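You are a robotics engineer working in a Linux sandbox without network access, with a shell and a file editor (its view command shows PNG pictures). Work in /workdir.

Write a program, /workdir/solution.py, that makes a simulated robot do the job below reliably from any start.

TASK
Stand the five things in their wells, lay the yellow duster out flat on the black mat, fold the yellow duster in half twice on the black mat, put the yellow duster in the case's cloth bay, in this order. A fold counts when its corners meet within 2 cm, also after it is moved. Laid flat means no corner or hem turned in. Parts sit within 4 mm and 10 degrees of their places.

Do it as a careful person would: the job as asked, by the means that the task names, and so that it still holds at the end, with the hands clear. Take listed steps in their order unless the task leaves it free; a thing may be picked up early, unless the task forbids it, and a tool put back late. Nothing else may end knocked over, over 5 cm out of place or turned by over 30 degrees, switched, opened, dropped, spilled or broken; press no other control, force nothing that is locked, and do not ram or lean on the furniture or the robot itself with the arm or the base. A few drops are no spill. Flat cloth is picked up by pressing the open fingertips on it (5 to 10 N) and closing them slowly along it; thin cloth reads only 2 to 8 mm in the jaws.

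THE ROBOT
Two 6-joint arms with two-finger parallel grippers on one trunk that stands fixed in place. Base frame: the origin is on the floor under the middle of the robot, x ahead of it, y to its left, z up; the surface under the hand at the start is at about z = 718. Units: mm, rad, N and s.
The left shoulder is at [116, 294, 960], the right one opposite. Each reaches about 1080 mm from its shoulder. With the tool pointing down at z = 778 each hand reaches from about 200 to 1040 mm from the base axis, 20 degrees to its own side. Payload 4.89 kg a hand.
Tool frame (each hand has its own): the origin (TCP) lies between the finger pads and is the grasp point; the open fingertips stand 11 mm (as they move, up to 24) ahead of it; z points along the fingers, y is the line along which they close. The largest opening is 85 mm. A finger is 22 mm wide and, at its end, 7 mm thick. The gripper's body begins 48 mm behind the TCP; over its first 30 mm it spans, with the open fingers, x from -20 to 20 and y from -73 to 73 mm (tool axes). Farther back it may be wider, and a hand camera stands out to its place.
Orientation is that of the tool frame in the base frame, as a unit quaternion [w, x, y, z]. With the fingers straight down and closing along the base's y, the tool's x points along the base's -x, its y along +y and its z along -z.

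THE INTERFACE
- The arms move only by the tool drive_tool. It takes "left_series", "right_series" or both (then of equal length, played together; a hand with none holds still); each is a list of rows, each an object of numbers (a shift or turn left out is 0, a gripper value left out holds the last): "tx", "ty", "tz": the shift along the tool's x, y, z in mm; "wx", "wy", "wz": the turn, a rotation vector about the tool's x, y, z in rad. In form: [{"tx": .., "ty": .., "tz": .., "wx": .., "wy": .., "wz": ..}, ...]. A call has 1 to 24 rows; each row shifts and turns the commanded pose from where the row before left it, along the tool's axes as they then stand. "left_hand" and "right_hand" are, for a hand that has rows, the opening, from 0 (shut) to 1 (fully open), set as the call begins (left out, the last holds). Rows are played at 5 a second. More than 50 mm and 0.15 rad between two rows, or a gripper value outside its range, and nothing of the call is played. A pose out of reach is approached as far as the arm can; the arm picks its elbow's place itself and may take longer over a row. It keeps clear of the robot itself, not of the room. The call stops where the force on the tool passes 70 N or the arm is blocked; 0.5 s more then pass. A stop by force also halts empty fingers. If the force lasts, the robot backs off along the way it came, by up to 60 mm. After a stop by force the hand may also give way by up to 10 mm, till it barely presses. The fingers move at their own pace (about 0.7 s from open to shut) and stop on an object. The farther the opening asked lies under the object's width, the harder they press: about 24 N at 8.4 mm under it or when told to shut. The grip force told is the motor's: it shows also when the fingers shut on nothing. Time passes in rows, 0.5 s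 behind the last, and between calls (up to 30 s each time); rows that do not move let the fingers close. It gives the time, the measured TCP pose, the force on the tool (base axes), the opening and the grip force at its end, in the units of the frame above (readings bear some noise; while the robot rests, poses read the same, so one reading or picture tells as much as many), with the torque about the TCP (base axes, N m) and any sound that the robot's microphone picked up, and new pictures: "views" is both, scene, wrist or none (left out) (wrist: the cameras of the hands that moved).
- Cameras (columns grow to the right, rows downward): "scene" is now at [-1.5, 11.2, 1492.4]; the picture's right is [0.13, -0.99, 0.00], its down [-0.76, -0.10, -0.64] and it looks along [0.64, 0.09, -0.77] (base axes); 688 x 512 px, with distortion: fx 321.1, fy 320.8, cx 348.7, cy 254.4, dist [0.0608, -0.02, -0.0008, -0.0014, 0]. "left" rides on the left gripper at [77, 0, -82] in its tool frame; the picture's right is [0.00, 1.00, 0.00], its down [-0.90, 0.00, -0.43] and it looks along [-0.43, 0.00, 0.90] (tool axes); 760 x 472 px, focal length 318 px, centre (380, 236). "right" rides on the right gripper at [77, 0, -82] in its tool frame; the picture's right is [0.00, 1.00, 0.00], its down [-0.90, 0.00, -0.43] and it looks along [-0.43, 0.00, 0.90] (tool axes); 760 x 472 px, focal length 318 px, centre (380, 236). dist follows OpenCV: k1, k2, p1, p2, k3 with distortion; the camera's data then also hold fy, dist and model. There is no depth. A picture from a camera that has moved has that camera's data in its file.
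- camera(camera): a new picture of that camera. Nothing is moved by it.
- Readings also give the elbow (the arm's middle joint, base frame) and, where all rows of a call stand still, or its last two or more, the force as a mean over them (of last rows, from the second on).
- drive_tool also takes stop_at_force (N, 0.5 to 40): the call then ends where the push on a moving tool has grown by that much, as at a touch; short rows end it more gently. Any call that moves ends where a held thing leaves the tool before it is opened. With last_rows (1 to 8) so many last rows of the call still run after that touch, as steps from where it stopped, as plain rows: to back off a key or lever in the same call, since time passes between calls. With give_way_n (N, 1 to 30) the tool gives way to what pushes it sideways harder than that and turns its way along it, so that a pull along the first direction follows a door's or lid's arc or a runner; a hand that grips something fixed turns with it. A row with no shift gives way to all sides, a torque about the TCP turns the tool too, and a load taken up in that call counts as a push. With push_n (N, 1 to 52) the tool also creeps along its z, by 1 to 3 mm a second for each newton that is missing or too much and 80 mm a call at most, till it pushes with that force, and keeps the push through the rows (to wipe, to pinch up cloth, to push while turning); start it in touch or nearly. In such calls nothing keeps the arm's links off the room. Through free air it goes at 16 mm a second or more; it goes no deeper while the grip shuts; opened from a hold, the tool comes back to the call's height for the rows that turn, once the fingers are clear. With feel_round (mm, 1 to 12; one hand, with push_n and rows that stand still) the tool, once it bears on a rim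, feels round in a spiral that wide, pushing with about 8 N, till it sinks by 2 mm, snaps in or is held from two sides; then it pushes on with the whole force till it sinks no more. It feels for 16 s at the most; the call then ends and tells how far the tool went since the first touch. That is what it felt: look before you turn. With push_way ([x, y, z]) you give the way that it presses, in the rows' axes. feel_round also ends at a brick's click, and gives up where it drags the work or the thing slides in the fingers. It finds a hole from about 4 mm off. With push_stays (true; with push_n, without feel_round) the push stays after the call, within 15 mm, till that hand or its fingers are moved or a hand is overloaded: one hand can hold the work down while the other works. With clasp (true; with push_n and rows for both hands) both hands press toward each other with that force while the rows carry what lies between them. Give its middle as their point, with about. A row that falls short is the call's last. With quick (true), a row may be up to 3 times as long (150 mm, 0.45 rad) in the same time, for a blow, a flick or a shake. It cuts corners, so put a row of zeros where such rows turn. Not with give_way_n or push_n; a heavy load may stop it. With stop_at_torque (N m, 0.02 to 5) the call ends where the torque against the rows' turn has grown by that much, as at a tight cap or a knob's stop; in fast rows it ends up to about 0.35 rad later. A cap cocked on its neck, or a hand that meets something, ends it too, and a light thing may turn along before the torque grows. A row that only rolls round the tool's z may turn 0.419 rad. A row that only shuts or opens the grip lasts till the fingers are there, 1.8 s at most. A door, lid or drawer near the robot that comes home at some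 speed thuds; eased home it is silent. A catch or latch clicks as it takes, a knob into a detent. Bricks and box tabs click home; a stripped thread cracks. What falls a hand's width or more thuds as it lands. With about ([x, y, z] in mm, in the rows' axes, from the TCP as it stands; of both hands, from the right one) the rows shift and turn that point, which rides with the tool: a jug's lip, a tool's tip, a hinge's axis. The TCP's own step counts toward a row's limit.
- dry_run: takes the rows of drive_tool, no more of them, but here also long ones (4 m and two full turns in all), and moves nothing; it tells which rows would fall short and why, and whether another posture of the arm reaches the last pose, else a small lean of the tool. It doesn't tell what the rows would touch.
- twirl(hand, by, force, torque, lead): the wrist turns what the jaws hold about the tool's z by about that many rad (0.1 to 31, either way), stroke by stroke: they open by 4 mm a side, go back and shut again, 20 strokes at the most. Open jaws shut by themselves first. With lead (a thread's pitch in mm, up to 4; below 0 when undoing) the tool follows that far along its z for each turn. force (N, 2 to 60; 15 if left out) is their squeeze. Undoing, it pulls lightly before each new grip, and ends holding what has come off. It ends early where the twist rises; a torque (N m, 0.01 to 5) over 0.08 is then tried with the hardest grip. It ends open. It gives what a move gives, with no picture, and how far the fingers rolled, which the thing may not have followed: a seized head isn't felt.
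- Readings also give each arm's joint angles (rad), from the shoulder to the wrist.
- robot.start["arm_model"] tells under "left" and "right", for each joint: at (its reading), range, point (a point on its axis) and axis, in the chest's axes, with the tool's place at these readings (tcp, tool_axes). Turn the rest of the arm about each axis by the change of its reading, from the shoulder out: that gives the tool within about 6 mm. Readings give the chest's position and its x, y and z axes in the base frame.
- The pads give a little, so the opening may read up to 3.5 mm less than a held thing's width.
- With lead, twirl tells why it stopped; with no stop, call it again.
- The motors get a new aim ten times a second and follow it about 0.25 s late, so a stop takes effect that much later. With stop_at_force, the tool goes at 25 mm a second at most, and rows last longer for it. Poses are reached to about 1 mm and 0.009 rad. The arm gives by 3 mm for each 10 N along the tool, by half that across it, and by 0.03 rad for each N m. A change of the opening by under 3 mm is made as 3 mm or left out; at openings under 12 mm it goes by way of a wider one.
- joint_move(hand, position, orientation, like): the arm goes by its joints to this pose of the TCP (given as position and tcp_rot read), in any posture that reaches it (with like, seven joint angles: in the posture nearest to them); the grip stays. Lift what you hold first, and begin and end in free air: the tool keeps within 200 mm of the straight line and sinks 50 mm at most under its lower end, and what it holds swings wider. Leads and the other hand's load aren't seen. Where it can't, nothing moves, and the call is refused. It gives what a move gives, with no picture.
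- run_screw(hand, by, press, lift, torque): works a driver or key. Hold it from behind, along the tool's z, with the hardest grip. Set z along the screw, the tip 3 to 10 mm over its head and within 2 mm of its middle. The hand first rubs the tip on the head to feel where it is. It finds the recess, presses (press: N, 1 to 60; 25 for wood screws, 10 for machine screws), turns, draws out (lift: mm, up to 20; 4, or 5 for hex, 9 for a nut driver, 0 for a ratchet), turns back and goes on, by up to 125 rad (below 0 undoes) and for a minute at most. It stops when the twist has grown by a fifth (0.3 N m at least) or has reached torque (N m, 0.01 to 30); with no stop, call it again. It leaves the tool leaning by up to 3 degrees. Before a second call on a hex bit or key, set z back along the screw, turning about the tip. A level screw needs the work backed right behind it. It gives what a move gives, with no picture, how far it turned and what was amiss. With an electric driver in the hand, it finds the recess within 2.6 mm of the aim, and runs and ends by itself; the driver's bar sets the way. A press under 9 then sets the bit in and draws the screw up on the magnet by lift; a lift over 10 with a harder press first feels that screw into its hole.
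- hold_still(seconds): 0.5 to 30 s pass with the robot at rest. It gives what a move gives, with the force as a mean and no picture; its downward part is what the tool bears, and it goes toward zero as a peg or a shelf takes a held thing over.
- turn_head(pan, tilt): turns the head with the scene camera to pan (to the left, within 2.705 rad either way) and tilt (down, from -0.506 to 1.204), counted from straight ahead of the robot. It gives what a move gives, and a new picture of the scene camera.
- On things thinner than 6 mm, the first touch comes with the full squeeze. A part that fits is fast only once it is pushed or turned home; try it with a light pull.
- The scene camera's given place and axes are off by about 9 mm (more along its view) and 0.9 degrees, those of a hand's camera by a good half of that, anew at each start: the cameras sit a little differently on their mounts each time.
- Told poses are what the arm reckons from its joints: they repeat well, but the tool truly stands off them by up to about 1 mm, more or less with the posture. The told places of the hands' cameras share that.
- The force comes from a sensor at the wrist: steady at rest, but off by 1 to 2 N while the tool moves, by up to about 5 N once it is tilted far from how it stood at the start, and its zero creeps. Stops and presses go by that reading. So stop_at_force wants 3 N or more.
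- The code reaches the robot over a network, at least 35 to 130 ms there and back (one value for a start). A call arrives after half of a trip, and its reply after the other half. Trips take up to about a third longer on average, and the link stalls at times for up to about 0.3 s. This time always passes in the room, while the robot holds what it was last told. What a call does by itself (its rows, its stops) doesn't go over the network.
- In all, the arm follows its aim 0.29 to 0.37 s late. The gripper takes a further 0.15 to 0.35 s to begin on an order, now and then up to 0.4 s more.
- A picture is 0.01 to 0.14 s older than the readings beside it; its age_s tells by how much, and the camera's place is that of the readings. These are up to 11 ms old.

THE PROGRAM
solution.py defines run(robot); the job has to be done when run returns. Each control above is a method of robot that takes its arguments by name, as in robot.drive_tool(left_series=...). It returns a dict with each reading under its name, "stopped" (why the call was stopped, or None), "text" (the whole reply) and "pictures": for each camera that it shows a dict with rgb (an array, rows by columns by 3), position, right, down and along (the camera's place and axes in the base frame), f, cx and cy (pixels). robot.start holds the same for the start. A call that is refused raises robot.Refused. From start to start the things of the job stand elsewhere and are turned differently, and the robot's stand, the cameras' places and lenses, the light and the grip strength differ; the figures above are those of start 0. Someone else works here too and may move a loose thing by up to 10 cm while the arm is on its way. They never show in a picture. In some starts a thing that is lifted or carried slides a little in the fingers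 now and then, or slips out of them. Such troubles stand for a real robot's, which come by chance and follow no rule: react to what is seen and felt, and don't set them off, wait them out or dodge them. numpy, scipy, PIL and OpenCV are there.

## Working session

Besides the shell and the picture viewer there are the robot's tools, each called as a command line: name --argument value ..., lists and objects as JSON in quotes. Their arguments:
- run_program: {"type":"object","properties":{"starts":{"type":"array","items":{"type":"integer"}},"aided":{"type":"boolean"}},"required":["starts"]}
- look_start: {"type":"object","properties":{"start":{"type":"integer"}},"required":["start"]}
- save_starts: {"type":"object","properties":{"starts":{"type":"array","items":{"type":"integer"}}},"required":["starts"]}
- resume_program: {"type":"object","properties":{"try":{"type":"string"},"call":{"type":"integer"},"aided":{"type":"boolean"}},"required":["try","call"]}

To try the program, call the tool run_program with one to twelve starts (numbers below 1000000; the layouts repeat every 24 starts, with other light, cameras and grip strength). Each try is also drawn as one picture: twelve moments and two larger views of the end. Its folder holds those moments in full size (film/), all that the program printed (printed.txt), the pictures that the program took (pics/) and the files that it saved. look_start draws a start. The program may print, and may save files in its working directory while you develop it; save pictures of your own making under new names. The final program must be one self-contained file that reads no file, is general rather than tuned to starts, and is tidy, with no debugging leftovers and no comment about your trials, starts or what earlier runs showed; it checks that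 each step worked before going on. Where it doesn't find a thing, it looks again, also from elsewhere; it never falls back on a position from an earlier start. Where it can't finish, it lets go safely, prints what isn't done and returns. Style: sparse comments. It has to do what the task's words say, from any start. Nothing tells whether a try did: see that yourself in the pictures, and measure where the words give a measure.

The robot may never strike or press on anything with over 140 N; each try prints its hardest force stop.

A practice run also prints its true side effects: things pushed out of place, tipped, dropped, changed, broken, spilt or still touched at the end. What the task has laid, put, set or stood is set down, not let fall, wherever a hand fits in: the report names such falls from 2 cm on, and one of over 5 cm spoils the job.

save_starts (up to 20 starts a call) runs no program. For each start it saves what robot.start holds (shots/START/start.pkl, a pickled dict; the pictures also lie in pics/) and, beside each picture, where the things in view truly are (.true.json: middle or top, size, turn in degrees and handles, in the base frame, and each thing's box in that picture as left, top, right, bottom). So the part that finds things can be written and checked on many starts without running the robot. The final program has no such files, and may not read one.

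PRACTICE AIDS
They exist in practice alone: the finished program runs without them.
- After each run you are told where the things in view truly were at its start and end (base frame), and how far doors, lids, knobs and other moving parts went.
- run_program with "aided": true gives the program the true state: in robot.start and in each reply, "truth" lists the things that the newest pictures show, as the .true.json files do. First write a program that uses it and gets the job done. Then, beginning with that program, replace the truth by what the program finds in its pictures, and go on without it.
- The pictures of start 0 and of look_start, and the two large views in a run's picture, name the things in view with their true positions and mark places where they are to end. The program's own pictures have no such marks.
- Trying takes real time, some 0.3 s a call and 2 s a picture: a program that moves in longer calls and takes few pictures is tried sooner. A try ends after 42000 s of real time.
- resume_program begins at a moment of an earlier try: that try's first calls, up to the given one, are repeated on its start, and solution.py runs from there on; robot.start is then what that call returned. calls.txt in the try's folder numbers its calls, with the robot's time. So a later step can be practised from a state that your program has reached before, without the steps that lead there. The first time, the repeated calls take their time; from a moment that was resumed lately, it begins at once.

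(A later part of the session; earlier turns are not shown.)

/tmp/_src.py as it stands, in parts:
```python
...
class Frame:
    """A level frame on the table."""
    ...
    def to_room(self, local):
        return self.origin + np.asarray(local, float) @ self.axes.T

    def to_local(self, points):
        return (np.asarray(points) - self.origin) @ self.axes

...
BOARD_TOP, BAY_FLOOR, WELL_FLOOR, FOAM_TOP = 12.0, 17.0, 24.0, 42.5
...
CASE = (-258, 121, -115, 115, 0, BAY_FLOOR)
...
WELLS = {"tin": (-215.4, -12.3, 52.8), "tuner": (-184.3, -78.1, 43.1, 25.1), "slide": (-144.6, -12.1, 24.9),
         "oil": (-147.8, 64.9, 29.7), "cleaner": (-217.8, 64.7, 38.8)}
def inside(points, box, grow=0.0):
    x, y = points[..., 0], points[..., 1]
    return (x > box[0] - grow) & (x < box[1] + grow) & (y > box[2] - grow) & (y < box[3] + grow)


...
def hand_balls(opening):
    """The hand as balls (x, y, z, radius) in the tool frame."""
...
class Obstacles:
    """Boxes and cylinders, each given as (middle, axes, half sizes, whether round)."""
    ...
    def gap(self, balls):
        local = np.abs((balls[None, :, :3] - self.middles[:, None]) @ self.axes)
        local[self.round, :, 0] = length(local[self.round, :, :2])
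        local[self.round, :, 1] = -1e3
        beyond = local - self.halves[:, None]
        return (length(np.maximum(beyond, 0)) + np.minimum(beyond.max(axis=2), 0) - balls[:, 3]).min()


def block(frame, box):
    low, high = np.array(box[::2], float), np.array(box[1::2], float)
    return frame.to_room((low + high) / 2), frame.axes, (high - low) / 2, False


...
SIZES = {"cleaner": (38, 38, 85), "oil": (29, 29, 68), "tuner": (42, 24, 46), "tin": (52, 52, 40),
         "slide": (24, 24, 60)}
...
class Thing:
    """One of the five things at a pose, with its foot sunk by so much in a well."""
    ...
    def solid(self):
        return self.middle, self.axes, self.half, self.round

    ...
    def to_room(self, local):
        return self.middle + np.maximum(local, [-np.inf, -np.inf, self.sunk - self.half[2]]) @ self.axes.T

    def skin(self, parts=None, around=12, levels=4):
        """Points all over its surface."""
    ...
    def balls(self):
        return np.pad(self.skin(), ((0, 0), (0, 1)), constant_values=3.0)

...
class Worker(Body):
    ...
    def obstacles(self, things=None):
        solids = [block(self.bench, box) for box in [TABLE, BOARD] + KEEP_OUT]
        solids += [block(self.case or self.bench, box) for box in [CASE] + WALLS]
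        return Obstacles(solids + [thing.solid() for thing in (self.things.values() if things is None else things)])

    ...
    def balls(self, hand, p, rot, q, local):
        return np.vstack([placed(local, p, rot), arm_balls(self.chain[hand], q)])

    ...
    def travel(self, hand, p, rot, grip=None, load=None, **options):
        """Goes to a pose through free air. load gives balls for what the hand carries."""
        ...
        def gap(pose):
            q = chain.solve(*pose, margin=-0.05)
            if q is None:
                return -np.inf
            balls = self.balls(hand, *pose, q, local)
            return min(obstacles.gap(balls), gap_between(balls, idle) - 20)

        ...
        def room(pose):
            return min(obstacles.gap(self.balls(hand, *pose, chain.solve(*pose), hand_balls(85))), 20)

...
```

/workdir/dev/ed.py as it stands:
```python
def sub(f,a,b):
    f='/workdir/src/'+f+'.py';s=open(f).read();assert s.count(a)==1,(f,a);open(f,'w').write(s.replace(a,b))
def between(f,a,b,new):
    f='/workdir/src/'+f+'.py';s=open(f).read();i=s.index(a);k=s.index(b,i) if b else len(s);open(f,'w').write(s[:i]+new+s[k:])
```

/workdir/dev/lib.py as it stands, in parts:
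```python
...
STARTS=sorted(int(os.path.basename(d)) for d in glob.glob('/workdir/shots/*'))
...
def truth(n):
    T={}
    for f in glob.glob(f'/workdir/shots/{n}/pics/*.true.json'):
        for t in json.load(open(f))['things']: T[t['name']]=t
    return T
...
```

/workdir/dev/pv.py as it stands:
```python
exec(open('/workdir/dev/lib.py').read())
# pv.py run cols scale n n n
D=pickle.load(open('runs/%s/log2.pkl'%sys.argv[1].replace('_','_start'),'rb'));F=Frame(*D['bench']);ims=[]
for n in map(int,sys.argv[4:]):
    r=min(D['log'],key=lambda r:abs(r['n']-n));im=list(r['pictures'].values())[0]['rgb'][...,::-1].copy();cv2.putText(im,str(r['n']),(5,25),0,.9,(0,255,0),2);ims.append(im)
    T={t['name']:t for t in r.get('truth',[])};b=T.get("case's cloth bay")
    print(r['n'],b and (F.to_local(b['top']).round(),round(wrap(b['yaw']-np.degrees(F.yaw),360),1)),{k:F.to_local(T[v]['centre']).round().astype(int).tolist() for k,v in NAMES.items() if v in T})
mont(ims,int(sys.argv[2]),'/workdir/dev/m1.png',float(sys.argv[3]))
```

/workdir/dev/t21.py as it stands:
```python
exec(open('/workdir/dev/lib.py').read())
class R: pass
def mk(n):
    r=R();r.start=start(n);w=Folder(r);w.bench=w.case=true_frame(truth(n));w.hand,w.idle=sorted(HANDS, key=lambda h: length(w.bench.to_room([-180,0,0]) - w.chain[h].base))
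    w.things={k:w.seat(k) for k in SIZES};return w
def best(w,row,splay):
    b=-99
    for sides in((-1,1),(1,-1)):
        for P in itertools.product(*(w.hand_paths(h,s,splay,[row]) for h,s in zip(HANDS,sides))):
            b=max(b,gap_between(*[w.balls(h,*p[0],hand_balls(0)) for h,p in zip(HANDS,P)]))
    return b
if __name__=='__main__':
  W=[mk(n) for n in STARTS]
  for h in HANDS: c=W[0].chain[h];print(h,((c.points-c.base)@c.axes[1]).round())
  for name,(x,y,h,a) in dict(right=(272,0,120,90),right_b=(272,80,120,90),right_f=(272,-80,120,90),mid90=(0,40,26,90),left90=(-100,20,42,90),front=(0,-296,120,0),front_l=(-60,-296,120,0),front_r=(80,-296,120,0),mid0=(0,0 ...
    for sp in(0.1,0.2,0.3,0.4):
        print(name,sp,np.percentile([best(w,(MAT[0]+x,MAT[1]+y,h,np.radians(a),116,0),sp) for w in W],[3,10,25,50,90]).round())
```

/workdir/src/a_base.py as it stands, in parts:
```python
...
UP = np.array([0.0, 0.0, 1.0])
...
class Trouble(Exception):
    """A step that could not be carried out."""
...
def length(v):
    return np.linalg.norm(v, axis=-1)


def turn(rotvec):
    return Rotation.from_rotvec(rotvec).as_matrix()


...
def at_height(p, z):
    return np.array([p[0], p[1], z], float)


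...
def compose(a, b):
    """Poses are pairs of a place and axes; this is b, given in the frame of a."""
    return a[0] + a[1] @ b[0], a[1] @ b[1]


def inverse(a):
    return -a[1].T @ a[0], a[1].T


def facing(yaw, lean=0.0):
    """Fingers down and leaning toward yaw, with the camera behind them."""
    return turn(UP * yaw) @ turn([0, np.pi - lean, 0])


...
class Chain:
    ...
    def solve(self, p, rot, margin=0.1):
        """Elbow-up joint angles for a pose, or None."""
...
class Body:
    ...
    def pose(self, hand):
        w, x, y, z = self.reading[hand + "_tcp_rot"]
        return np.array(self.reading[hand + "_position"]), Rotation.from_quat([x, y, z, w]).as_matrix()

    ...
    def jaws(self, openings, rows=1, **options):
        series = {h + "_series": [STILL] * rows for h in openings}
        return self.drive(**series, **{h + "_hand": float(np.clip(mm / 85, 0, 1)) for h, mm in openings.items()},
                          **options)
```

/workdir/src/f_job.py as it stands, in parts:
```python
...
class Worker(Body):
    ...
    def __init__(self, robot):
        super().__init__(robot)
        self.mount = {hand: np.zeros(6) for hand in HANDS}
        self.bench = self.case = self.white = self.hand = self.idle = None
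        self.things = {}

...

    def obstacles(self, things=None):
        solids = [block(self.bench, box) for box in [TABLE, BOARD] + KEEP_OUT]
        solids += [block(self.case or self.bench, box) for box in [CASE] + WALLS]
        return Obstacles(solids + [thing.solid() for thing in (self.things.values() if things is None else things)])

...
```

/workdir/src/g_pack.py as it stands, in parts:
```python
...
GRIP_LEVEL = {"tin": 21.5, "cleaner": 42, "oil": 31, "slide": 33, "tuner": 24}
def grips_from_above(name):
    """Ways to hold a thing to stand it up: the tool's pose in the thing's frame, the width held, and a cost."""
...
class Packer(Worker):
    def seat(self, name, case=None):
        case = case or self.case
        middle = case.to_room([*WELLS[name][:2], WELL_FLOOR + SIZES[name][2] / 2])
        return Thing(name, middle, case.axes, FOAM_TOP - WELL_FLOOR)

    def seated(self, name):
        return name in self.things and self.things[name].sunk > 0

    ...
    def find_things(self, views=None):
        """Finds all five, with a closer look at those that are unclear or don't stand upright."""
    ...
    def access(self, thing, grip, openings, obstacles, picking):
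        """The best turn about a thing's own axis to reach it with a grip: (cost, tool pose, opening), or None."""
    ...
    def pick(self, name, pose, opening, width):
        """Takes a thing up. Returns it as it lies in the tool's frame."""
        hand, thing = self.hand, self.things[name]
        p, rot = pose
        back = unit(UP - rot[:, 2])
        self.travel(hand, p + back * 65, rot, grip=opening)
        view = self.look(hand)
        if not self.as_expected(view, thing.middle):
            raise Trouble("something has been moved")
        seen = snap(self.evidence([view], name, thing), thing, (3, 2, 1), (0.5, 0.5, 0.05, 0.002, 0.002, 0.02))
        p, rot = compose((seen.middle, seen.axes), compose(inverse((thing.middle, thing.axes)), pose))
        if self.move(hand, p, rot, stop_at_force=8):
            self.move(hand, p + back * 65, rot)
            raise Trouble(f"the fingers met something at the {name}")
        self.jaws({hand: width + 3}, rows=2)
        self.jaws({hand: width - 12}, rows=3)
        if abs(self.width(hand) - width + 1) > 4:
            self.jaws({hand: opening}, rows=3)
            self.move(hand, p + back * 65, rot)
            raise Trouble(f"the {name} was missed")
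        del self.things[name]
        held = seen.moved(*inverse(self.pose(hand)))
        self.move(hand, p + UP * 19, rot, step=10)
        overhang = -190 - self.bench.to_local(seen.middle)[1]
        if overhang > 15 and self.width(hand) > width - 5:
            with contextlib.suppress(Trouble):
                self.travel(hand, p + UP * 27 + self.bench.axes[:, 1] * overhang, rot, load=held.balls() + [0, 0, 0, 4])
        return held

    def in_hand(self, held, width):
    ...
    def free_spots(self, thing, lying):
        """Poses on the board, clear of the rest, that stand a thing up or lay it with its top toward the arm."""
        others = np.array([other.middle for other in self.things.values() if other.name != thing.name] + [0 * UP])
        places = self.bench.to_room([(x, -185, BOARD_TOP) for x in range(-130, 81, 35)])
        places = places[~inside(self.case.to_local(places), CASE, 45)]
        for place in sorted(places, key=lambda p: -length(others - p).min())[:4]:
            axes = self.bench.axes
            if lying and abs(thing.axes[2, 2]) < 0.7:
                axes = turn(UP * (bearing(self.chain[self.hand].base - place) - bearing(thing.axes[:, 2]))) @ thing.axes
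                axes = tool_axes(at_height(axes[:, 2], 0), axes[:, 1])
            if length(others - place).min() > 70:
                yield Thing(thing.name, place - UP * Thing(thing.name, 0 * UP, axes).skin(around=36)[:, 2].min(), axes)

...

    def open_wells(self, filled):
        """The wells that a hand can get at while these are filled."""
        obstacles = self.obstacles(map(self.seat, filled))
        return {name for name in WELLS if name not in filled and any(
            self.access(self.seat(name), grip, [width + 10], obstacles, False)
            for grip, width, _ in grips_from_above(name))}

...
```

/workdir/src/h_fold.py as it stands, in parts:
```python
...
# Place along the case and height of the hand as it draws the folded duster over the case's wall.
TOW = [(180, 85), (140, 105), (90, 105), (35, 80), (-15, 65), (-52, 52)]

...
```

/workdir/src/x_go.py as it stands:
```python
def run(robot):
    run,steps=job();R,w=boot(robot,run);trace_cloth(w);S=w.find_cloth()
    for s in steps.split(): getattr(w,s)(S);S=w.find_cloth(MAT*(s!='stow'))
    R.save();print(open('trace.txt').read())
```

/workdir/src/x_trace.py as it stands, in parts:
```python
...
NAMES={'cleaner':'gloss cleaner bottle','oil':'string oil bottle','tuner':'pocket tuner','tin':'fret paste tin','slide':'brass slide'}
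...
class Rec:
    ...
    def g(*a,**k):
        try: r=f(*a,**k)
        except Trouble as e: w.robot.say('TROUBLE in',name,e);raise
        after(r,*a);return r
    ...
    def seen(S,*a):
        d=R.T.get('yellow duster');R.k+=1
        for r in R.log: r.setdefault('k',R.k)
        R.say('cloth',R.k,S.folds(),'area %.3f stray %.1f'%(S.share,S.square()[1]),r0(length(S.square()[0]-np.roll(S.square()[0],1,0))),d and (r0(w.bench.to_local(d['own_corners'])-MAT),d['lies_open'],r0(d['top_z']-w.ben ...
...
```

```bash
cd /workdir; python - <<'E'
exec(open('dev/ed.py').read())
sub('h_fold','(-15, 65), (-52, 52)]','(-20, 65), (-61, 52)]')
E
grep -h "picked\|left the tool\|slipped\|missed" runs/0{22,27,31,37}_*/trace.txt | grep -B2 "slipped\|missed" | grep -v "^--" | cut -c1-150 | tail -48; sed -n 18,27p runs/037_start1004/calls.txt; sed -n '/^133 /,$p' runs/037_start2021/trace.txt | grep "picked\|lowered\|found cleaner" | cut -c1-110 | head -24
```

```text
67 t150/230 picked slide lean 23 open 50 23.2 held [-12.9, 0.1, 22.9] [-52.3, 0.2]
68 t150/233    STOP row 5 (left hand): the held thing left the tool; the comman [17.2, -31.1, 44.7] [0.6, 0.8, -1.0] [-0.1, -0.1, 0.2]
69 t152/234 TROUBLE in in_hand the slide slipped from the fingers
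50 t114/230 picked oil lean 24 open 55 28.7 held [6.7, -0.1, 20.4] [-23.1, 0.1]
63 t138/256 picked slide lean 12 open 50 24.1 held [4.2, -0.5, 27.7] [-11.9, 0.1]
77 t163/281 TROUBLE in pick the tuner was missed
56 t126/262 picked oil lean 24 open 55 29.3 held [6.7, 0.8, 21.4] [-22.8, 0.0]
57 t126/264    STOP row 6 (left hand): the held thing left the tool; the comman [122.7, 17.3, 25.7] [0.9, 1.8, 1.3] [-0.2, -0.5, -0.3]
58 t128/266 TROUBLE in in_hand the oil slipped from the fingers
65 t152/280 picked oil lean 12 open 55 28.9 held [3.4, 0.4, 21.4] [-11.7, -0.3]
79 t178/308 picked slide lean 1 open 50 23.6 held [-0.4, -0.2, 27.0] [0.2, -0.1]
93 t204/336 TROUBLE in pick the tuner was missed
79 t194/343 picked oil lean 24 open 55 28.8 held [6.2, 0.3, 21.5] [-22.8, 0.0]
93 t220/368 picked slide lean 12 open 50 24.0 held [4.5, 0.3, 27.5] [-12.0, 0.0]
108 t248/397 TROUBLE in pick the tuner was missed
83 t175/293 picked tuner lean 22 open 50 24.4 held [8.5, 0.0, 25.5] [-23.6, 0.1]
108 t204/336    STOP row 3 (left hand): the held thing left the tool; the comman [-0.4, 0.0, 24.4] [-0.5, 0.6, -0.7] [-0.4, 0.4, 1.1]
110 t207/337 TROUBLE in in_hand the tuner slipped from the fingers
24 t66/186    STOP row 5 (left hand): the held thing left the tool; the comman [44.2, -41.4, 15.9] [-0.8, -0.1, 0.9] [-0.6, -0.4, 0.4]
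24 t68/186 picked tin lean 17 open 78 40.2 held [4.2, 0.4, 23.1] [-11.9, 0.0]
26 t74/190 TROUBLE in in_hand the tin slipped from the fingers
71 t162/257 picked slide lean 0 open 50 23.2 held [-0.4, -0.3, 26.5] [0.0, -0.1]
72 t162/259    STOP row 6 (left hand): the held thing left the tool; the comman [68.8, -58.6, 36.4] [0.0, 0.5, -0.4] [0.2, -0.7, 0.1]
73 t164/260 TROUBLE in in_hand the slide slipped from the fingers
63 t139/282 picked oil lean 12 open 55 28.9 held [3.1, 0.4, 22.0] [-11.6, -0.3]
76 t162/306 picked slide lean 0 open 50 23.8 held [0.4, -0.0, 26.7] [-0.1, 0.0]
90 t186/331 TROUBLE in pick the tuner was missed
71 t174/311 picked tuner lean 36 open 50 24.1 held [11.7, 0.3, 23.2] [-33.5, 0.1]
72 t174/312    STOP row 4 (left hand): the held thing left the tool; the comman [-0.4, -0.2, 116.8] [-0.1, 1.3, -0.1] [0.4, 0.4, -0.3]
73 t177/313 TROUBLE in in_hand the tuner slipped from the fingers
18 57.8 s drive_tool
19 57.9 s camera
20 61.6 s drive_tool
21 63.4 s drive_tool
22 65.1 s drive_tool
23 66.3 s drive_tool
24 67.9 s drive_tool
25 73.2 s drive_tool
26 74.1 s drive_tool
27 77.0 s drive_tool
133 t293/434 lowered True [-0.3, 0.0, -0.8] [-1.2  0.4  4. ]
147 t313/452 found cleaner 0.77 [-130, -185, 55] tilt 0 err [0.1, 0.1, 0.1] 0.0
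159 t344/482 picked cleaner lean 0 open 64 36.5 held [1.0, -1.0, 21.2] [-0.1, 0.0]
164 t348/488 lowered True [-0.6, 0.6, -0.6] [-1.   0.   3.3]
178 t368/506 found cleaner 0.77 [-128, -185, 55] tilt 0 err [-0.2, -0.2, 0.1] 0.0
190 t398/538 picked tuner lean 26 open 68 43.2 held [-10.5, -0.5, 20.7] [52.3, -0.1]
196 t409/550 lowered True [-0.4, 0.5, 1.2] [-1.9  0.8  0.3]
211 t433/572 found cleaner 0.77 [-128, -185, 55] tilt 0 err [-0.3, -0.4, 0.2] 0.0
217 t452/592 picked tuner lean 24 open 68 42.0 held [8.6, -0.4, 23.3] [-23.3, 0.1]
222 t460/601 lowered True [-0.1, 0.3, 0.3] [ 1.8 -0.3  5.5]
230 t475/616 picked cleaner lean 0 open 64 36.5 held [0.1, 0.0, 21.6] [0.0, 0.2]
235 t482/623 lowered True [0.2, -0.7, 1.5] [-0.3 -0.1  0. ]
249 t501/641 found cleaner 0.75 [81, -186, 55] tilt 0 err [-0.2, 0.4, 0.4] 0.0
261 t521/661 found cleaner 0.75 [81, -186, 55] tilt 0 err [-0.1, 0.6, 0.3] 0.0
273 t541/683 found cleaner 0.75 [81, -186, 55] tilt 0 err [-0.1, 0.5, 0.4] 0.0
285 t562/704 found cleaner 0.75 [81, -186, 55] tilt 0 err [-0.1, 0.7, 0.7] 0.0
297 t582/725 found cleaner 0.75 [81, -186, 55] tilt 0 err [-0.3, 0.7, 0.6] 0.0
309 t602/745 found cleaner 0.75 [81, -186, 56] tilt 0 err [-0.3, 0.5, 0.9] 0.0
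```

```bash
cd /workdir && python dev/pv.py 037_1004 3 0.6 4 18 29
```

```text
4 (array([ 1.,  0., 17.]), np.float64(0.3)) {'cleaner': [-13, -208, 54], 'oil': [-216, -226, 46], 'tuner': [-305, -137, 23], 'tin': [96, -249, 28], 'slide': [-120, -179, 42]}
19 (array([ 1.,  0., 17.]), np.float64(0.3)) {'cleaner': [-13, -208, 54], 'oil': [-216, -226, 46], 'tuner': [-305, -137, 23], 'tin': [96, -249, 28], 'slide': [-120, -179, 42]}
29 (array([ 1.,  0., 17.]), np.float64(0.3)) {'cleaner': [-13, -208, 54], 'oil': [-216, -226, 46], 'tuner': [-305, -137, 23], 'tin': [141, -656, -694], 'slide': [-120, -179, 42]}
```

View /workdir/dev/m1.png

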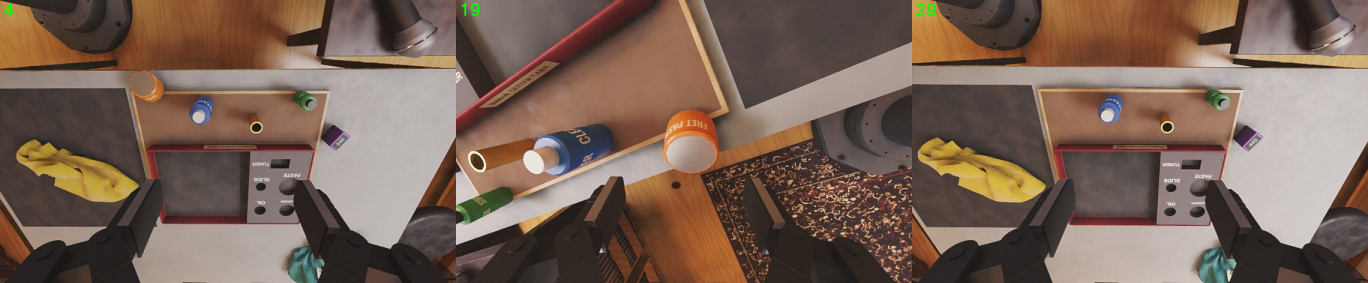

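```bash
cd /workdir && cat > dev/t26.py <<'E'
exec(open('/workdir/dev/t21.py').read().split("if __name__")[0])
W=[(n,mk(n)) for n in STARTS]
D=sorted([(length((w.seat('cleaner').middle-w.chain[w.hand].base)[:2]),n,w) for n,w in W],key=lambda t:-t[0])
print([(n,round(d)) for d,n,w in D[:14]],np.percentile([d[0] for d in D],[0,50,90]).round())
c=W[0][1].chain['left'];print(c.base,c.upper,c.fore,c.link,c.hand,c.side,c.range)
for d,n,w in D[:7]:
    for filled in ([],['tin'],['oil'],['slide'],['tuner']):
        ob=w.obstacles(map(w.seat,filled));o=[]
        for grip,width,cost in grips_from_above('cleaner'):
            a=w.access(w.seat('cleaner'),grip,[width+10],ob,False)
            if a: o.append(round(np.degrees(np.arccos(-grip[1][2,2]))))
        print(n if not filled else '  ',filled,sorted(set(o)),end=' ')
    print()
E
python dev/t26.py
```

```text
[(2034, 1130), (2021, 1112), (2003, 1101), (2015, 1099), (47, 1099), (2008, 1082), (1000, 1082), (43, 1080), (2011, 1080), (67, 1079), (19, 1079), (2035, 1079), (2019, 1062), (3, 1062)] [ 956. 1027. 1080.]
[ 59.9 420.1 960.1] 425.03599094774034 391.96453798343657 99.99165725322712 242.0100001407292 -133.99239609548786 [[-2.97  2.97]
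 [-1.66  1.95]
 [ 0.03  2.86]
 [-1.15  4.76]
 [-2.97  2.97]
 [-3.05  3.05]]
2034 [] []    ['tin'] []    ['oil'] []    ['slide'] []    ['tuner'] [] 
2021 [] []    ['tin'] []    ['oil'] []    ['slide'] []    ['tuner'] [] 
2003 [] []    ['tin'] []    ['oil'] []    ['slide'] []    ['tuner'] [] 
2015 [] []    ['tin'] []    ['oil'] []    ['slide'] []    ['tuner'] [] 
47 [] []    ['tin'] []    ['oil'] []    ['slide'] []    ['tuner'] [] 
2008 [] [47, 57, 66]    ['tin'] [47, 57, 66]    ['oil'] [57]    ['slide'] [47, 57]    ['tuner'] [47, 57, 66] 
1000 [] [47, 57, 66]    ['tin'] [47, 57, 66]    ['oil'] [57]    ['slide'] [47, 57]    ['tuner'] [47, 57, 66] 
```

```bash
cd /workdir && python - <<'E'
exec(open('dev/ed.py').read())
sub('g_pack','''        self.move(hand, p + UP * 19, rot, step=10)
        overhang = -190 - self.bench.to_local(seen.middle)[1]
        if overhang > 15 and self.width(hand) > width - 5:
            with contextlib.suppress(Trouble):
                self.travel(hand, p + UP * 27 + self.bench.axes[:, 1] * overhang, rot, load=held.balls() + [0, 0, 0, 4])
        return held
''','''        self.lift(held)
        return held

    def lift(self, held):
        """Lifts a thing clear; one near the table's edge is first stood upright and brought in low over the board."""
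        hand, (p, rot) = self.hand, self.pose(self.hand)
        thing = held.moved(p, rot)
        overhang = -180 - self.bench.to_local(thing.middle)[1]
        if overhang > 15:
            self.move(hand, p + UP * (BOARD_TOP + 6 - self.bench.to_local(thing.skin())[:, 2].min()), rot, step=10)
            righting = turn(np.cross(thing.axes[:, 2], UP) * (thing.axes[2, 2] > 0.8))
            for share in (1, 0.7, 0.4):
                goal = Thing(held.name, thing.middle + self.bench.axes[:, 1] * overhang * share, righting @ thing.axes)
                rise = BOARD_TOP + 7 - self.bench.to_local(goal.skin())[:, 2].min()
                with contextlib.suppress(Trouble):
                    self.travel(hand, *compose((goal.middle + UP * rise, goal.axes), inverse((held.middle, held.axes))),
                                load=held.balls() + [0, 0, 0, 2], step=12, swing=0.08)
                    break
        self.move(hand, self.pose(hand)[0] + UP * 19, step=10)
''')
between('g_pack','    def open_wells(',None,'''    def open_wells(self, filled, case=None):
        """The wells that a hand can get at while these are filled."""
        obstacles = self.obstacles([self.seat(name, case) for name in filled], case)
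        return {name for name in WELLS if name not in filled and any(
            self.access(self.seat(name, case), grip, [width + 10], obstacles, False)
            for grip, width, _ in grips_from_above(name))}

    def slide_case(self, shift):
        """Slides the case along the board by its front wall. Returns whether there was room for that."""
        hand, moved = self.hand, Frame(self.case.origin + shift, self.case.yaw)
        if any(inside(moved.to_local(thing.skin()), CASE, 4).any() for thing in self.things.values() if not thing.sunk):
            return False
        things = Obstacles([thing.solid() for thing in self.things.values()])
        for x, roll in itertools.product((-45, -10, 25, 60), (np.pi, 0)):
            p, rot = self.case.to_room([x, -112, 50]), facing(self.case.yaw + roll)
            states = [(q, rot, self.chain[hand].solve(q, rot)) for q in p + [0 * UP, UP * 70, shift, shift + UP * 70]]
            if all(state[2] is not None and things.gap(self.balls(hand, *state, hand_balls(26))) > 3 for state in states):
                self.travel(hand, p + UP * 70, rot, grip=26)
                if not self.move(hand, p, rot, stop_at_force=8):
                    self.jaws({hand: 0}, rows=4)
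                    self.move(hand, p + shift, rot, stop_at_force=30)
                    self.case = Frame(self.case.origin + at_height(self.pose(hand)[0] - p, 0), self.case.yaw)
                    self.things.update({name: self.seat(name) for name in filter(self.seated, SIZES)})
                    self.jaws({hand: 26}, rows=4)
                self.move(hand, self.pose(hand)[0] + UP * 70, step=25)
                return True
        return False

    def draw_case_in(self, filled):
        """Brings the case nearer if an empty well is out of reach. Returns whether it did."""
        way = self.case.axes @ [0.25, -1, 0]
        for distance in range(0, 66, 5):
            if len(self.open_wells(filled, Frame(self.case.origin + way * distance, self.case.yaw))) + len(filled) == 5:
                self.home = self.case.origin if self.home is None and distance else self.home
                return distance > 0 and self.slide_case(way * (distance + 6))
        return False

    def bring(self, goals):
        """Takes a thing to the first of these goals that can be reached. Returns that goal, if any."""
        for goal in goals:
            plan = self.plan(goal.name, goal)
            if plan:
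                _, pick, opening, place, width = plan
                self.put(self.pick(goal.name, pick, opening, width), width, place, goal)
                return goal
        return None

    def pack_next(self, shifted):
        """Stands a thing in its well unless that bars another, or else makes room. Returns whether it seated one."""
        done = list(filter(self.seated, WELLS))
        waiting = [name for name in GRIP_LEVEL if name in self.things and name not in done]
        reachable = self.open_wells(done)
        goal = self.bring(self.seat(name) for name in waiting if self.open_wells(done + [name]) == reachable - {name})
        if goal or self.draw_case_in(done):
            return bool(goal) and self.seated(goal.name)
        spots = (spot for times, lying, name in itertools.product(range(3), (False, True), waiting)
                 if shifted[name] == times for spot in self.free_spots(self.things[name], lying))
        goal = self.bring(spots) or self.bring(map(self.seat, waiting))
        if not goal:
            raise Trouble("what is left can't be reached" if waiting else "what is left is not to be seen")
        shifted[goal.name] += not goal.sunk
        return self.seated(goal.name)

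    def pack(self, views):
        shifted = collections.Counter()
        for _ in range(14):
            self.find_things(views)
            views = None
            try:
                if all(map(self.seated, SIZES)):
                    home, self.home = self.home, None
                    if home is None or not self.slide_case(home - self.case.origin):
                        return
                while not all(map(self.seated, SIZES)) and self.pack_next(shifted):
                    pass
            except Trouble as trouble:
                print(f"Looking again: {trouble}.")
        if not all(map(self.seated, SIZES)):
            raise Trouble("not in its well: " + ", ".join(name for name in SIZES if not self.seated(name)))
''')
sub('f_job','def obstacles(self, things=None):','def obstacles(self, things=None, case=None):')
sub('f_job','block(self.case or self.bench, box)','block(case or self.case or self.bench, box)')
sub('f_job','self.bench = self.case = self.white','self.bench = self.case = self.home = self.white')
sub('g_pack','''[(x, -185, BOARD_TOP) for x in range(-130, 81, 35)]''','''[(x, -208 if thing.axes[2, 2] > 0.95 else -185, BOARD_TOP)
                                     for x in range(-130, 81, 35)]''')
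E
cat > dev/t25.py <<'E'
exec(open('/workdir/dev/t21.py').read().split("if __name__")[0])
for n in [int(a) for a in sys.argv[1:]] or STARTS:
    w=mk(n);T=truth(n);w.things={};out=[];t0=time.time()
    for k,v in NAMES.items():
        if v in T: t=T[v];w.things[k]=Thing(k,np.array(t['centre']),turn(UP*np.radians(t['yaw']))@turn([0,np.pi/2*(t['tilt']>60),0]))
    w.find_things=lambda v:0;w.pick=lambda *a:0;P=[0]
    def put(h,wd,pl,g): w.things[g.name]=g;out.append(g.name[:3]+('' if g.sunk else '*'))
    def move(h,p,r=None,**k):
        if k.get('stop_at_force')==30: out.append('case%d'%length(p-P[0]))
        P[0]=p
    w.put=put;w.move=w.travel=move;w.jaws=lambda *a,**k:0;w.pose=lambda h:(P[0],0)
    try: w.pack(None)
    except Trouble: out.append('FAIL')
    if len(out)>6 or 'FAIL' in out: print(n,*out,round(time.time()-t0),flush=True)
E
python dev/t25.py 2034 2021 2003 2015 47 2008 1000 43 2011 67 19 2035 | uniq
```

```text
Looking again: what is left can't be reached.
2034 oil sli tun tin* cle* tin* cle* tin* cle* FAIL 52
2021 tin oil sli tun case37 cle case37 4
2003 tin sli tun case21 cle oil* oil case21 12
2015 tin oil sli tun cle* case21 cle case21 5
47 tin oil sli tun cle* case21 cle case21 5
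```

```bash
cd /workdir && wc -l src/*.py && cat dev/b.sh && cat src/a_base.py src/f_job.py
```

```text
   199 src/a_base.py
   111 src/b_view.py
   251 src/c_space.py
   309 src/d_things.py
   137 src/e_cloth.py
   156 src/f_job.py
   376 src/g_pack.py
   290 src/h_fold.py
     8 src/x_all.py
    18 src/x_c1.py
     7 src/x_c2.py
    10 src/x_c3.py
    47 src/x_common.py
    30 src/x_exp1.py
    28 src/x_exp2.py
    14 src/x_exp3.py
    21 src/x_exp4.py
    24 src/x_exp5.py
    25 src/x_exp6.py
    16 src/x_exp7.py
    17 src/x_exp8.py
    19 src/x_f2.py
     4 src/x_go.py
    20 src/x_p1.py
    33 src/x_p2.py
    33 src/x_p3.py
    28 src/x_p4.py
    14 src/x_p5.py
     9 src/x_p6.py
     5 src/x_pack.py
    24 src/x_rel.py
    60 src/x_trace.py
  2343 total
#!/bin/bash
cd /workdir; cat src/[a-w]_*.py > solution.py; [ $# -gt 0 ] && cat src/x_trace.py >> solution.py; for x in "$@"; do cat src/x_$x.py >> solution.py; done; python -m py_compile solution.py
"""Packs the guitar care case: five things into their wells, then the duster, flattened and folded twice."""
import collections
import contextlib
import functools
import itertools

import cv2
import numpy as np
from scipy import ndimage, optimize
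from scipy.spatial.transform import Rotation

HANDS = ("left", "right")
UP = np.array([0.0, 0.0, 1.0])
LENS = np.array([77.0, 0.0, -82.0])
ROW, STILL = ("tx", "ty", "tz", "wx", "wy", "wz"), {"tx": 0.0}


class Trouble(Exception):
    """A step that could not be carried out."""


# ---------------------------------------------------------------- geometry

def unit(v):
    v = np.asarray(v, float)
    return v / max(np.linalg.norm(v), 1e-9)


def length(v):
    return np.linalg.norm(v, axis=-1)


def turn(rotvec):
    return Rotation.from_rotvec(rotvec).as_matrix()


def rotvec(matrix):
    return Rotation.from_matrix(matrix).as_rotvec()


def heading(angle):
    return np.array([np.cos(angle), np.sin(angle), 0.0])


def bearing(v):
    return np.arctan2(v[1], v[0])


def wrap(angle, period=2 * np.pi):
    return (angle + period / 2) % period - period / 2


def at_height(p, z):
    return np.array([p[0], p[1], z], float)


def tool_axes(along, closing):
    z = unit(along)
    y = unit(closing - z * (closing @ z))
    return np.column_stack([np.cross(y, z), y, z])


def compose(a, b):
    """Poses are pairs of a place and axes; this is b, given in the frame of a."""
    return a[0] + a[1] @ b[0], a[1] @ b[1]


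def inverse(a):
    return -a[1].T @ a[0], a[1].T


def facing(yaw, lean=0.0):
    """Fingers down and leaning toward yaw, with the camera behind them."""
    return turn(UP * yaw) @ turn([0, np.pi - lean, 0])


# ---------------------------------------------------------------- arms

class Chain:
    """Kinematic model of one arm."""
    JOINTS = [0, 1, 3, 4, 5, 6]

    def __init__(self, model, chest):
        self.zero = np.array(model["at"])[self.JOINTS]
        self.range = np.array(model["range"])[self.JOINTS]
        self.points = np.array(model["point"])[self.JOINTS] + chest
        self.axes = np.array([unit(a) for a in np.array(model["axis"])[self.JOINTS]])
        self.skews = [np.cross(np.eye(3), a) for a in self.axes]
        self.tcp = np.array(model["tcp"]) + chest
        self.tool = Rotation.from_matrix(np.array(model["tool_axes"]).T).as_matrix()
        self.base = self.points[0]
        lateral, out = self.axes[1], np.cross(self.axes[1], UP)
        wrist = self.points[4] + self.axes[4] * ((self.points[5] - self.points[4]) @ self.axes[4])
        self.upper, self.fore = [length(np.cross(v, lateral)) for v in np.diff(self.points[1:4], axis=0)]
        self.link, self.hand = length(wrist - self.points[4]), length(self.tcp - wrist)
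        self.side = (wrist - self.base) @ lateral
        self.signs = np.sign([self.axes[0][2], 1, 1, 1, self.axes[4] @ out, self.axes[5][2]])
        self.zero_posture = self.posture(self.tcp, self.tool)

    def forward(self, q):
        rot, shift, points, axes = np.eye(3), np.zeros(3), [], []
        for point, axis, skew, angle in zip(self.points, self.axes, self.skews, q - self.zero):
            points.append(rot @ point + shift)
            axes.append(rot @ axis)
            rot = rot @ (np.eye(3) + np.sin(angle) * skew + (1 - np.cos(angle)) * skew @ skew)
            shift = points[-1] - rot @ point
        return rot @ self.tcp + shift, rot @ self.tool, np.array(points), np.array(axes)

    def solve(self, p, rot, margin=0.1):
        """Elbow-up joint angles for a pose, or None."""
        angles = self.posture(p, rot)
        if angles is None:
            return None
        q = self.zero + (angles - self.zero_posture) * self.signs
        q[5] = wrap(q[5])
        return q if np.all((q > self.range[:, 0] + margin) & (q < self.range[:, 1] - margin)) else None

    def posture(self, p, rot):
        wrist = p - rot[:, 2] * self.hand - self.base
        span = length(wrist[:2])
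        if span < abs(self.side) + 60:
            return None
        yaw = bearing(wrist) - np.arcsin(self.side / span)
        local = np.array([heading(yaw), heading(yaw + np.pi / 2), UP])
        wrist, (x, _, z) = local @ wrist, (local @ rot).T
        if abs(z[1]) > 0.95:
            return None
        link = unit([-z[2], 0, z[0]])
        out, _, high = wrist - link * self.link
        cosine = (out ** 2 + high ** 2 - self.upper ** 2 - self.fore ** 2) / (2 * self.upper * self.fore)
        if abs(cosine) > 1:
            return None
        elbow = np.arccos(cosine)
        rise = np.arctan2(high, out) + np.arctan2(self.fore * np.sin(elbow), self.upper + self.fore * cosine)
        roll = np.arctan2(-link @ (local @ rot[:, 1]), -link @ x)
        return np.array([yaw, -rise, elbow, np.arctan2(link[2], link[0]) - rise + elbow, np.arcsin(z[1]), roll])


class Body:
    """The robot, with its latest readings and straight-line moves."""

    def __init__(self, robot):
        self.robot = robot
        self.reading = robot.start
        chest = np.array(robot.start["chest position"])
        self.chain = {h: Chain(robot.start["arm_model"][h], chest) for h in HANDS}

    def pose(self, hand):
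        w, x, y, z = self.reading[hand + "_tcp_rot"]
        return np.array(self.reading[hand + "_position"]), Rotation.from_quat([x, y, z, w]).as_matrix()

    def joints(self, hand):
        return np.array(self.reading[hand + "_joint angles"])[Chain.JOINTS]

    def width(self, hand):
        return self.reading[hand + "_width"]

    def force(self, hand):
        return np.array(self.reading[hand + "_force"])

    def wrench(self, hand):
        return np.array([self.reading[hand + "_force"], self.reading[hand + "_ft_torque"]])

    def drive(self, **arguments):
        self.reading = self.robot.drive_tool(**arguments)
        return self.reading["stopped"]

    def follow(self, paths, step=45.0, swing=0.14, grip=None, **options):
        """Takes each hand through its poses, all in time with each other. Returns why it stopped early, if so."""
        rows, aims = {h: [] for h in paths}, {h: [] for h in paths}
        last = {h: self.pose(h) for h in paths}
        for goals in zip(*paths.values()):
            legs = {h: (p - last[h][0], rotvec(last[h][1].T @ rot)) for h, (p, rot) in zip(paths, goals)}
            count = int(max(max(length(s) / step, length(w) / swing) for s, w in legs.values())) + 1
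            for h, (shift, spin) in legs.items():
                for i in range(count):
                    local = (last[h][1] @ turn(spin * i / count)).T @ shift
                    values = np.concatenate([local, spin]) / count
                    rows[h].append(dict(zip(ROW, values.tolist())))
                    aims[h].append(last[h][0] + shift * (i + 1) / count)
            last = dict(zip(paths, goals))
        openings = {h + "_hand": float(np.clip(mm / 85, 0, 1)) for h, mm in (grip or {}).items()}
        for first in range(0, len(next(iter(rows.values()))), 24):
            stopped = self.drive(**{h + "_series": r[first:first + 24] for h, r in rows.items()}, **openings, **options)
            if stopped:
                return stopped
            if any(length(self.pose(h)[0] - aims[h][first:first + 24][-1]) > 15 for h in paths):
                return "an arm fell short"
            openings = {}
        return None

    def move(self, hand, p, rot=None, grip=None, **options):
        rot = self.pose(hand)[1] if rot is None else rot
        return self.follow({hand: [(p, rot)]}, grip=None if grip is None else {hand: grip}, **options)

    def jaws(self, openings, rows=1, **options):
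        series = {h + "_series": [STILL] * rows for h in openings}
        return self.drive(**series, **{h + "_hand": float(np.clip(mm / 85, 0, 1)) for h, mm in openings.items()},
                          **options)


# ---------------------------------------------------------------- moving and looking

OVERVIEWS = [((-70, -160, 30), 400, np.pi / 2), ((-20, -180, 30), 340, np.pi / 2 + 0.65, 0.15),
             ((-160, -170, 30), 340, np.pi / 2 - 0.7, 0.15)]


class Worker(Body):
    """The robot at the bench: finds it, looks about and moves clear of what stands there."""

    def __init__(self, robot):
        super().__init__(robot)
        self.mount = {hand: np.zeros(6) for hand in HANDS}
        self.bench = self.case = self.home = self.white = self.hand = self.idle = None
        self.things = {}

    def look(self, camera):
        picture = self.robot.camera(camera=camera)["pictures"][camera]
        if camera == "scene":
            return View(picture)
        return View(picture, self.mount[camera], self.pose(camera), self.width(camera))

    def obstacles(self, things=None, case=None):
        solids = [block(self.bench, box) for box in [TABLE, BOARD] + KEEP_OUT]
        solids += [block(case or self.case or self.bench, box) for box in [CASE] + WALLS]
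        return Obstacles(solids + [thing.solid() for thing in (self.things.values() if things is None else things)])

    def clearance(self, points, grow=0.0):
        """How high points are over the table, the board or the case."""
        on_bench, on_case = self.bench.to_local(points), self.case.to_local(points)
        level = np.where(inside(on_bench, TABLE), 0.0, -200.0)
        level[inside(on_bench, BOARD, grow)] = BOARD_TOP
        for box in [CASE] + WALLS:
            level[inside(on_case, box, grow)] = box[5]
        return on_bench[..., 2] - level

    def balls(self, hand, p, rot, q, local):
        return np.vstack([placed(local, p, rot), arm_balls(self.chain[hand], q)])

    def ways(self, hand, start, goal):
        """Ways between two poses on which no joint passes its end, the low and straight ones first."""
        chain = self.chain[hand]
        for bend, rise, straight in itertools.product((0, 80, 170), (None, 0, 40, 90, 160, 240), (True, False)):
            level = max(start[0][2], goal[0][2]) + (rise or 0)
            ends = [start, goal] if rise is None else [(at_height(p, level), rot) for p, rot in (start, goal)]
            first, last = (chain.solve(*end, margin=-0.05) for end in ends)
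            if first is None or last is None:
                continue
            count = int(max(np.abs(last - first).max() / 0.12, (length(ends[1][0] - ends[0][0]) + bend) / 35)) + 2
            way = []
            for share in np.linspace(0, 1, count)[1:-1]:
                p, rot = chain.forward(first + (last - first) * share)[:2]
                p = ends[0][0] + (ends[1][0] - ends[0][0]) * share if straight else p
                way.append((p + unit(at_height(chain.base - p, 0)) * bend * np.sin(np.pi * share), rot))
            yield [ends[0], *way, ends[1], goal]

    def travel(self, hand, p, rot, grip=None, load=None, **options):
        """Goes to a pose through free air. load gives balls for what the hand carries."""
        chain, other = self.chain[hand], HANDS[hand == "left"]
        local = np.vstack([hand_balls(self.width(hand)), hand_balls(self.width(hand) if grip is None else grip)]
                          + ([] if load is None else [load]))
        obstacles = self.obstacles()
        idle = self.balls(other, *self.pose(other), self.joints(other), hand_balls(self.width(other)))

        def gap(pose):
            q = chain.solve(*pose, margin=-0.05)
            if q is None:
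                return -np.inf
            balls = self.balls(hand, *pose, q, local)
            return min(obstacles.gap(balls), gap_between(balls, idle) - 20)

        if gap(self.pose(hand)) == -np.inf:
            self.move(hand, self.pose(hand)[0] + unit(chain.base + UP * 100 - self.pose(hand)[0]) * 40)
        start = self.pose(hand)
        ends, gaps = np.array([start[0], p]), np.array([max(gap(start), -40), max(gap((p, rot)), 0)])
        for margin in (20, 6):
            for way in self.ways(hand, start, (p, rot)):
                if all(gap(pose) > min(margin, *(gaps - 2 + length(ends - pose[0]) * np.where(gaps < 0, 0.7, 0.1)))
                       for pose in way):
                    way = [b for a, b in zip([start] + way, way)
                           if length(a[0] - b[0]) > 0.05 or not np.allclose(a[1], b[1], atol=1e-3)] or way[-1:]
                    return self.follow({hand: way}, grip=None if grip is None else {hand: grip}, **options)
        raise Trouble(f"there is no free way for the {hand} hand")

    def vantage(self, hand, target, distance, yaw, lean=0.0):
        """A pose within reach, as near as may be to the one asked, from which the hand's camera sees the target."""
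        chain, obstacles = self.chain[hand], self.obstacles()
        outward = unit(at_height(target - chain.base, 0))
        for farther, tip in itertools.product((0, 50, 110), np.arange(0, 0.9, 0.08)):
            rot = turn(np.cross(outward, UP) * tip) @ facing(yaw, lean)
            p = target - rot @ (LENS + unit([-0.36, 0, 0.93]) * (distance + farther))
            q = chain.solve(p, rot, margin=0.25)
            if q is not None and obstacles.gap(self.balls(hand, p, rot, q, hand_balls(85))) > 25:
                return p, rot
        return None

    def look_from(self, hand, target, distance, yaw, lean=0.0):
        """Pictures of a place on the bench: one, or none where the hand can't get there."""
        pose = self.vantage(hand, self.bench.to_room(target), distance, self.bench.yaw + yaw, lean)
        with contextlib.suppress(Trouble):
            if pose and not self.travel(hand, *pose, grip=85):
                self.jaws({hand: 85})
                return [self.look(hand)]
        return []

    def rest(self, hand):
        """A pose that keeps a hand out of the way."""
        def room(pose):
            return min(obstacles.gap(self.balls(hand, *pose, chain.solve(*pose), hand_balls(85))), 20)

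        chain, obstacles = self.chain[hand], self.obstacles()
        return max(((np.array([x, np.sign(chain.base[1]) * y, 1080]), facing(0.0))
                    for x, y in ((480, 560), (380, 300), (360, 200), (380, 100))), key=room)

    def park(self, hand):
        self.travel(hand, *self.rest(hand))

    def find_bench(self):
        view = View(self.robot.start["pictures"]["scene"])
        guess = Frame([750, 0, 721], 0.0)
        for pan in (0.0, -0.5, 0.5, None):
            score, self.bench = match_sketch(view, guess, (130, -20), (465, 245), 0, 600,
                                             np.radians(np.arange(0, 360, 4)), 12)
            if score > 0.52:
                self.bench = match_sketch(view, self.bench, (130, -20), (465, 245), 0, 20,
                                          np.radians(np.arange(-4, 4.1)), 4)[1]
                return
            if pan is not None:
                self.reading = self.robot.turn_head(pan=pan, tilt=0.87)
                view = self.look("scene")
        raise Trouble("the case and the mat are not to be seen")

    def survey(self):
        """Finds the bench exactly, and with it how the working hand's camera sits. Returns the pictures taken."""
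        self.find_bench()
        wells = self.bench.to_room([-180, 0, 0])
        self.hand, self.idle = sorted(HANDS, key=lambda h: length(wells - self.chain[h].base))
        self.park(self.idle)
        sightings = []
        for place in [OVERVIEWS[0], (MAT, 430, np.pi / 2), OVERVIEWS[1], ((-185, -5, 43), 200, 2.4), OVERVIEWS[2]]:
            middle, half = (MAT, (235, 235)) if place[0] is MAT else ((-110, 0, FOAM_TOP), (175, 140))
            for view in self.look_from(self.hand, *place):
                score, seeming = match_sketch(view, self.bench, middle[:2], half, middle[2], 40 if sightings else 80,
                                              np.radians(np.arange(-4, 4.1)), 2.5)
                if score > 0.4:
                    self.bench = self.bench if sightings else seeming
                    sightings.append((view, seeming, middle))
        if len(sightings) < 3:
            raise Trouble("the case is not to be seen from close by")
        self.mount[self.hand], self.bench = calibrate(sightings, self.bench)
        self.case = self.bench
        views = [view for view, _, _ in sightings]
        table = self.bench.grid(np.arange(-250, 100, 10), np.arange(190, 260, 10))
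        self.white = np.median(np.vstack([v.sample(v.smooth, table)[v.sample(v.clear, table) > 0.5] for v in views]), 0)
        return views
```

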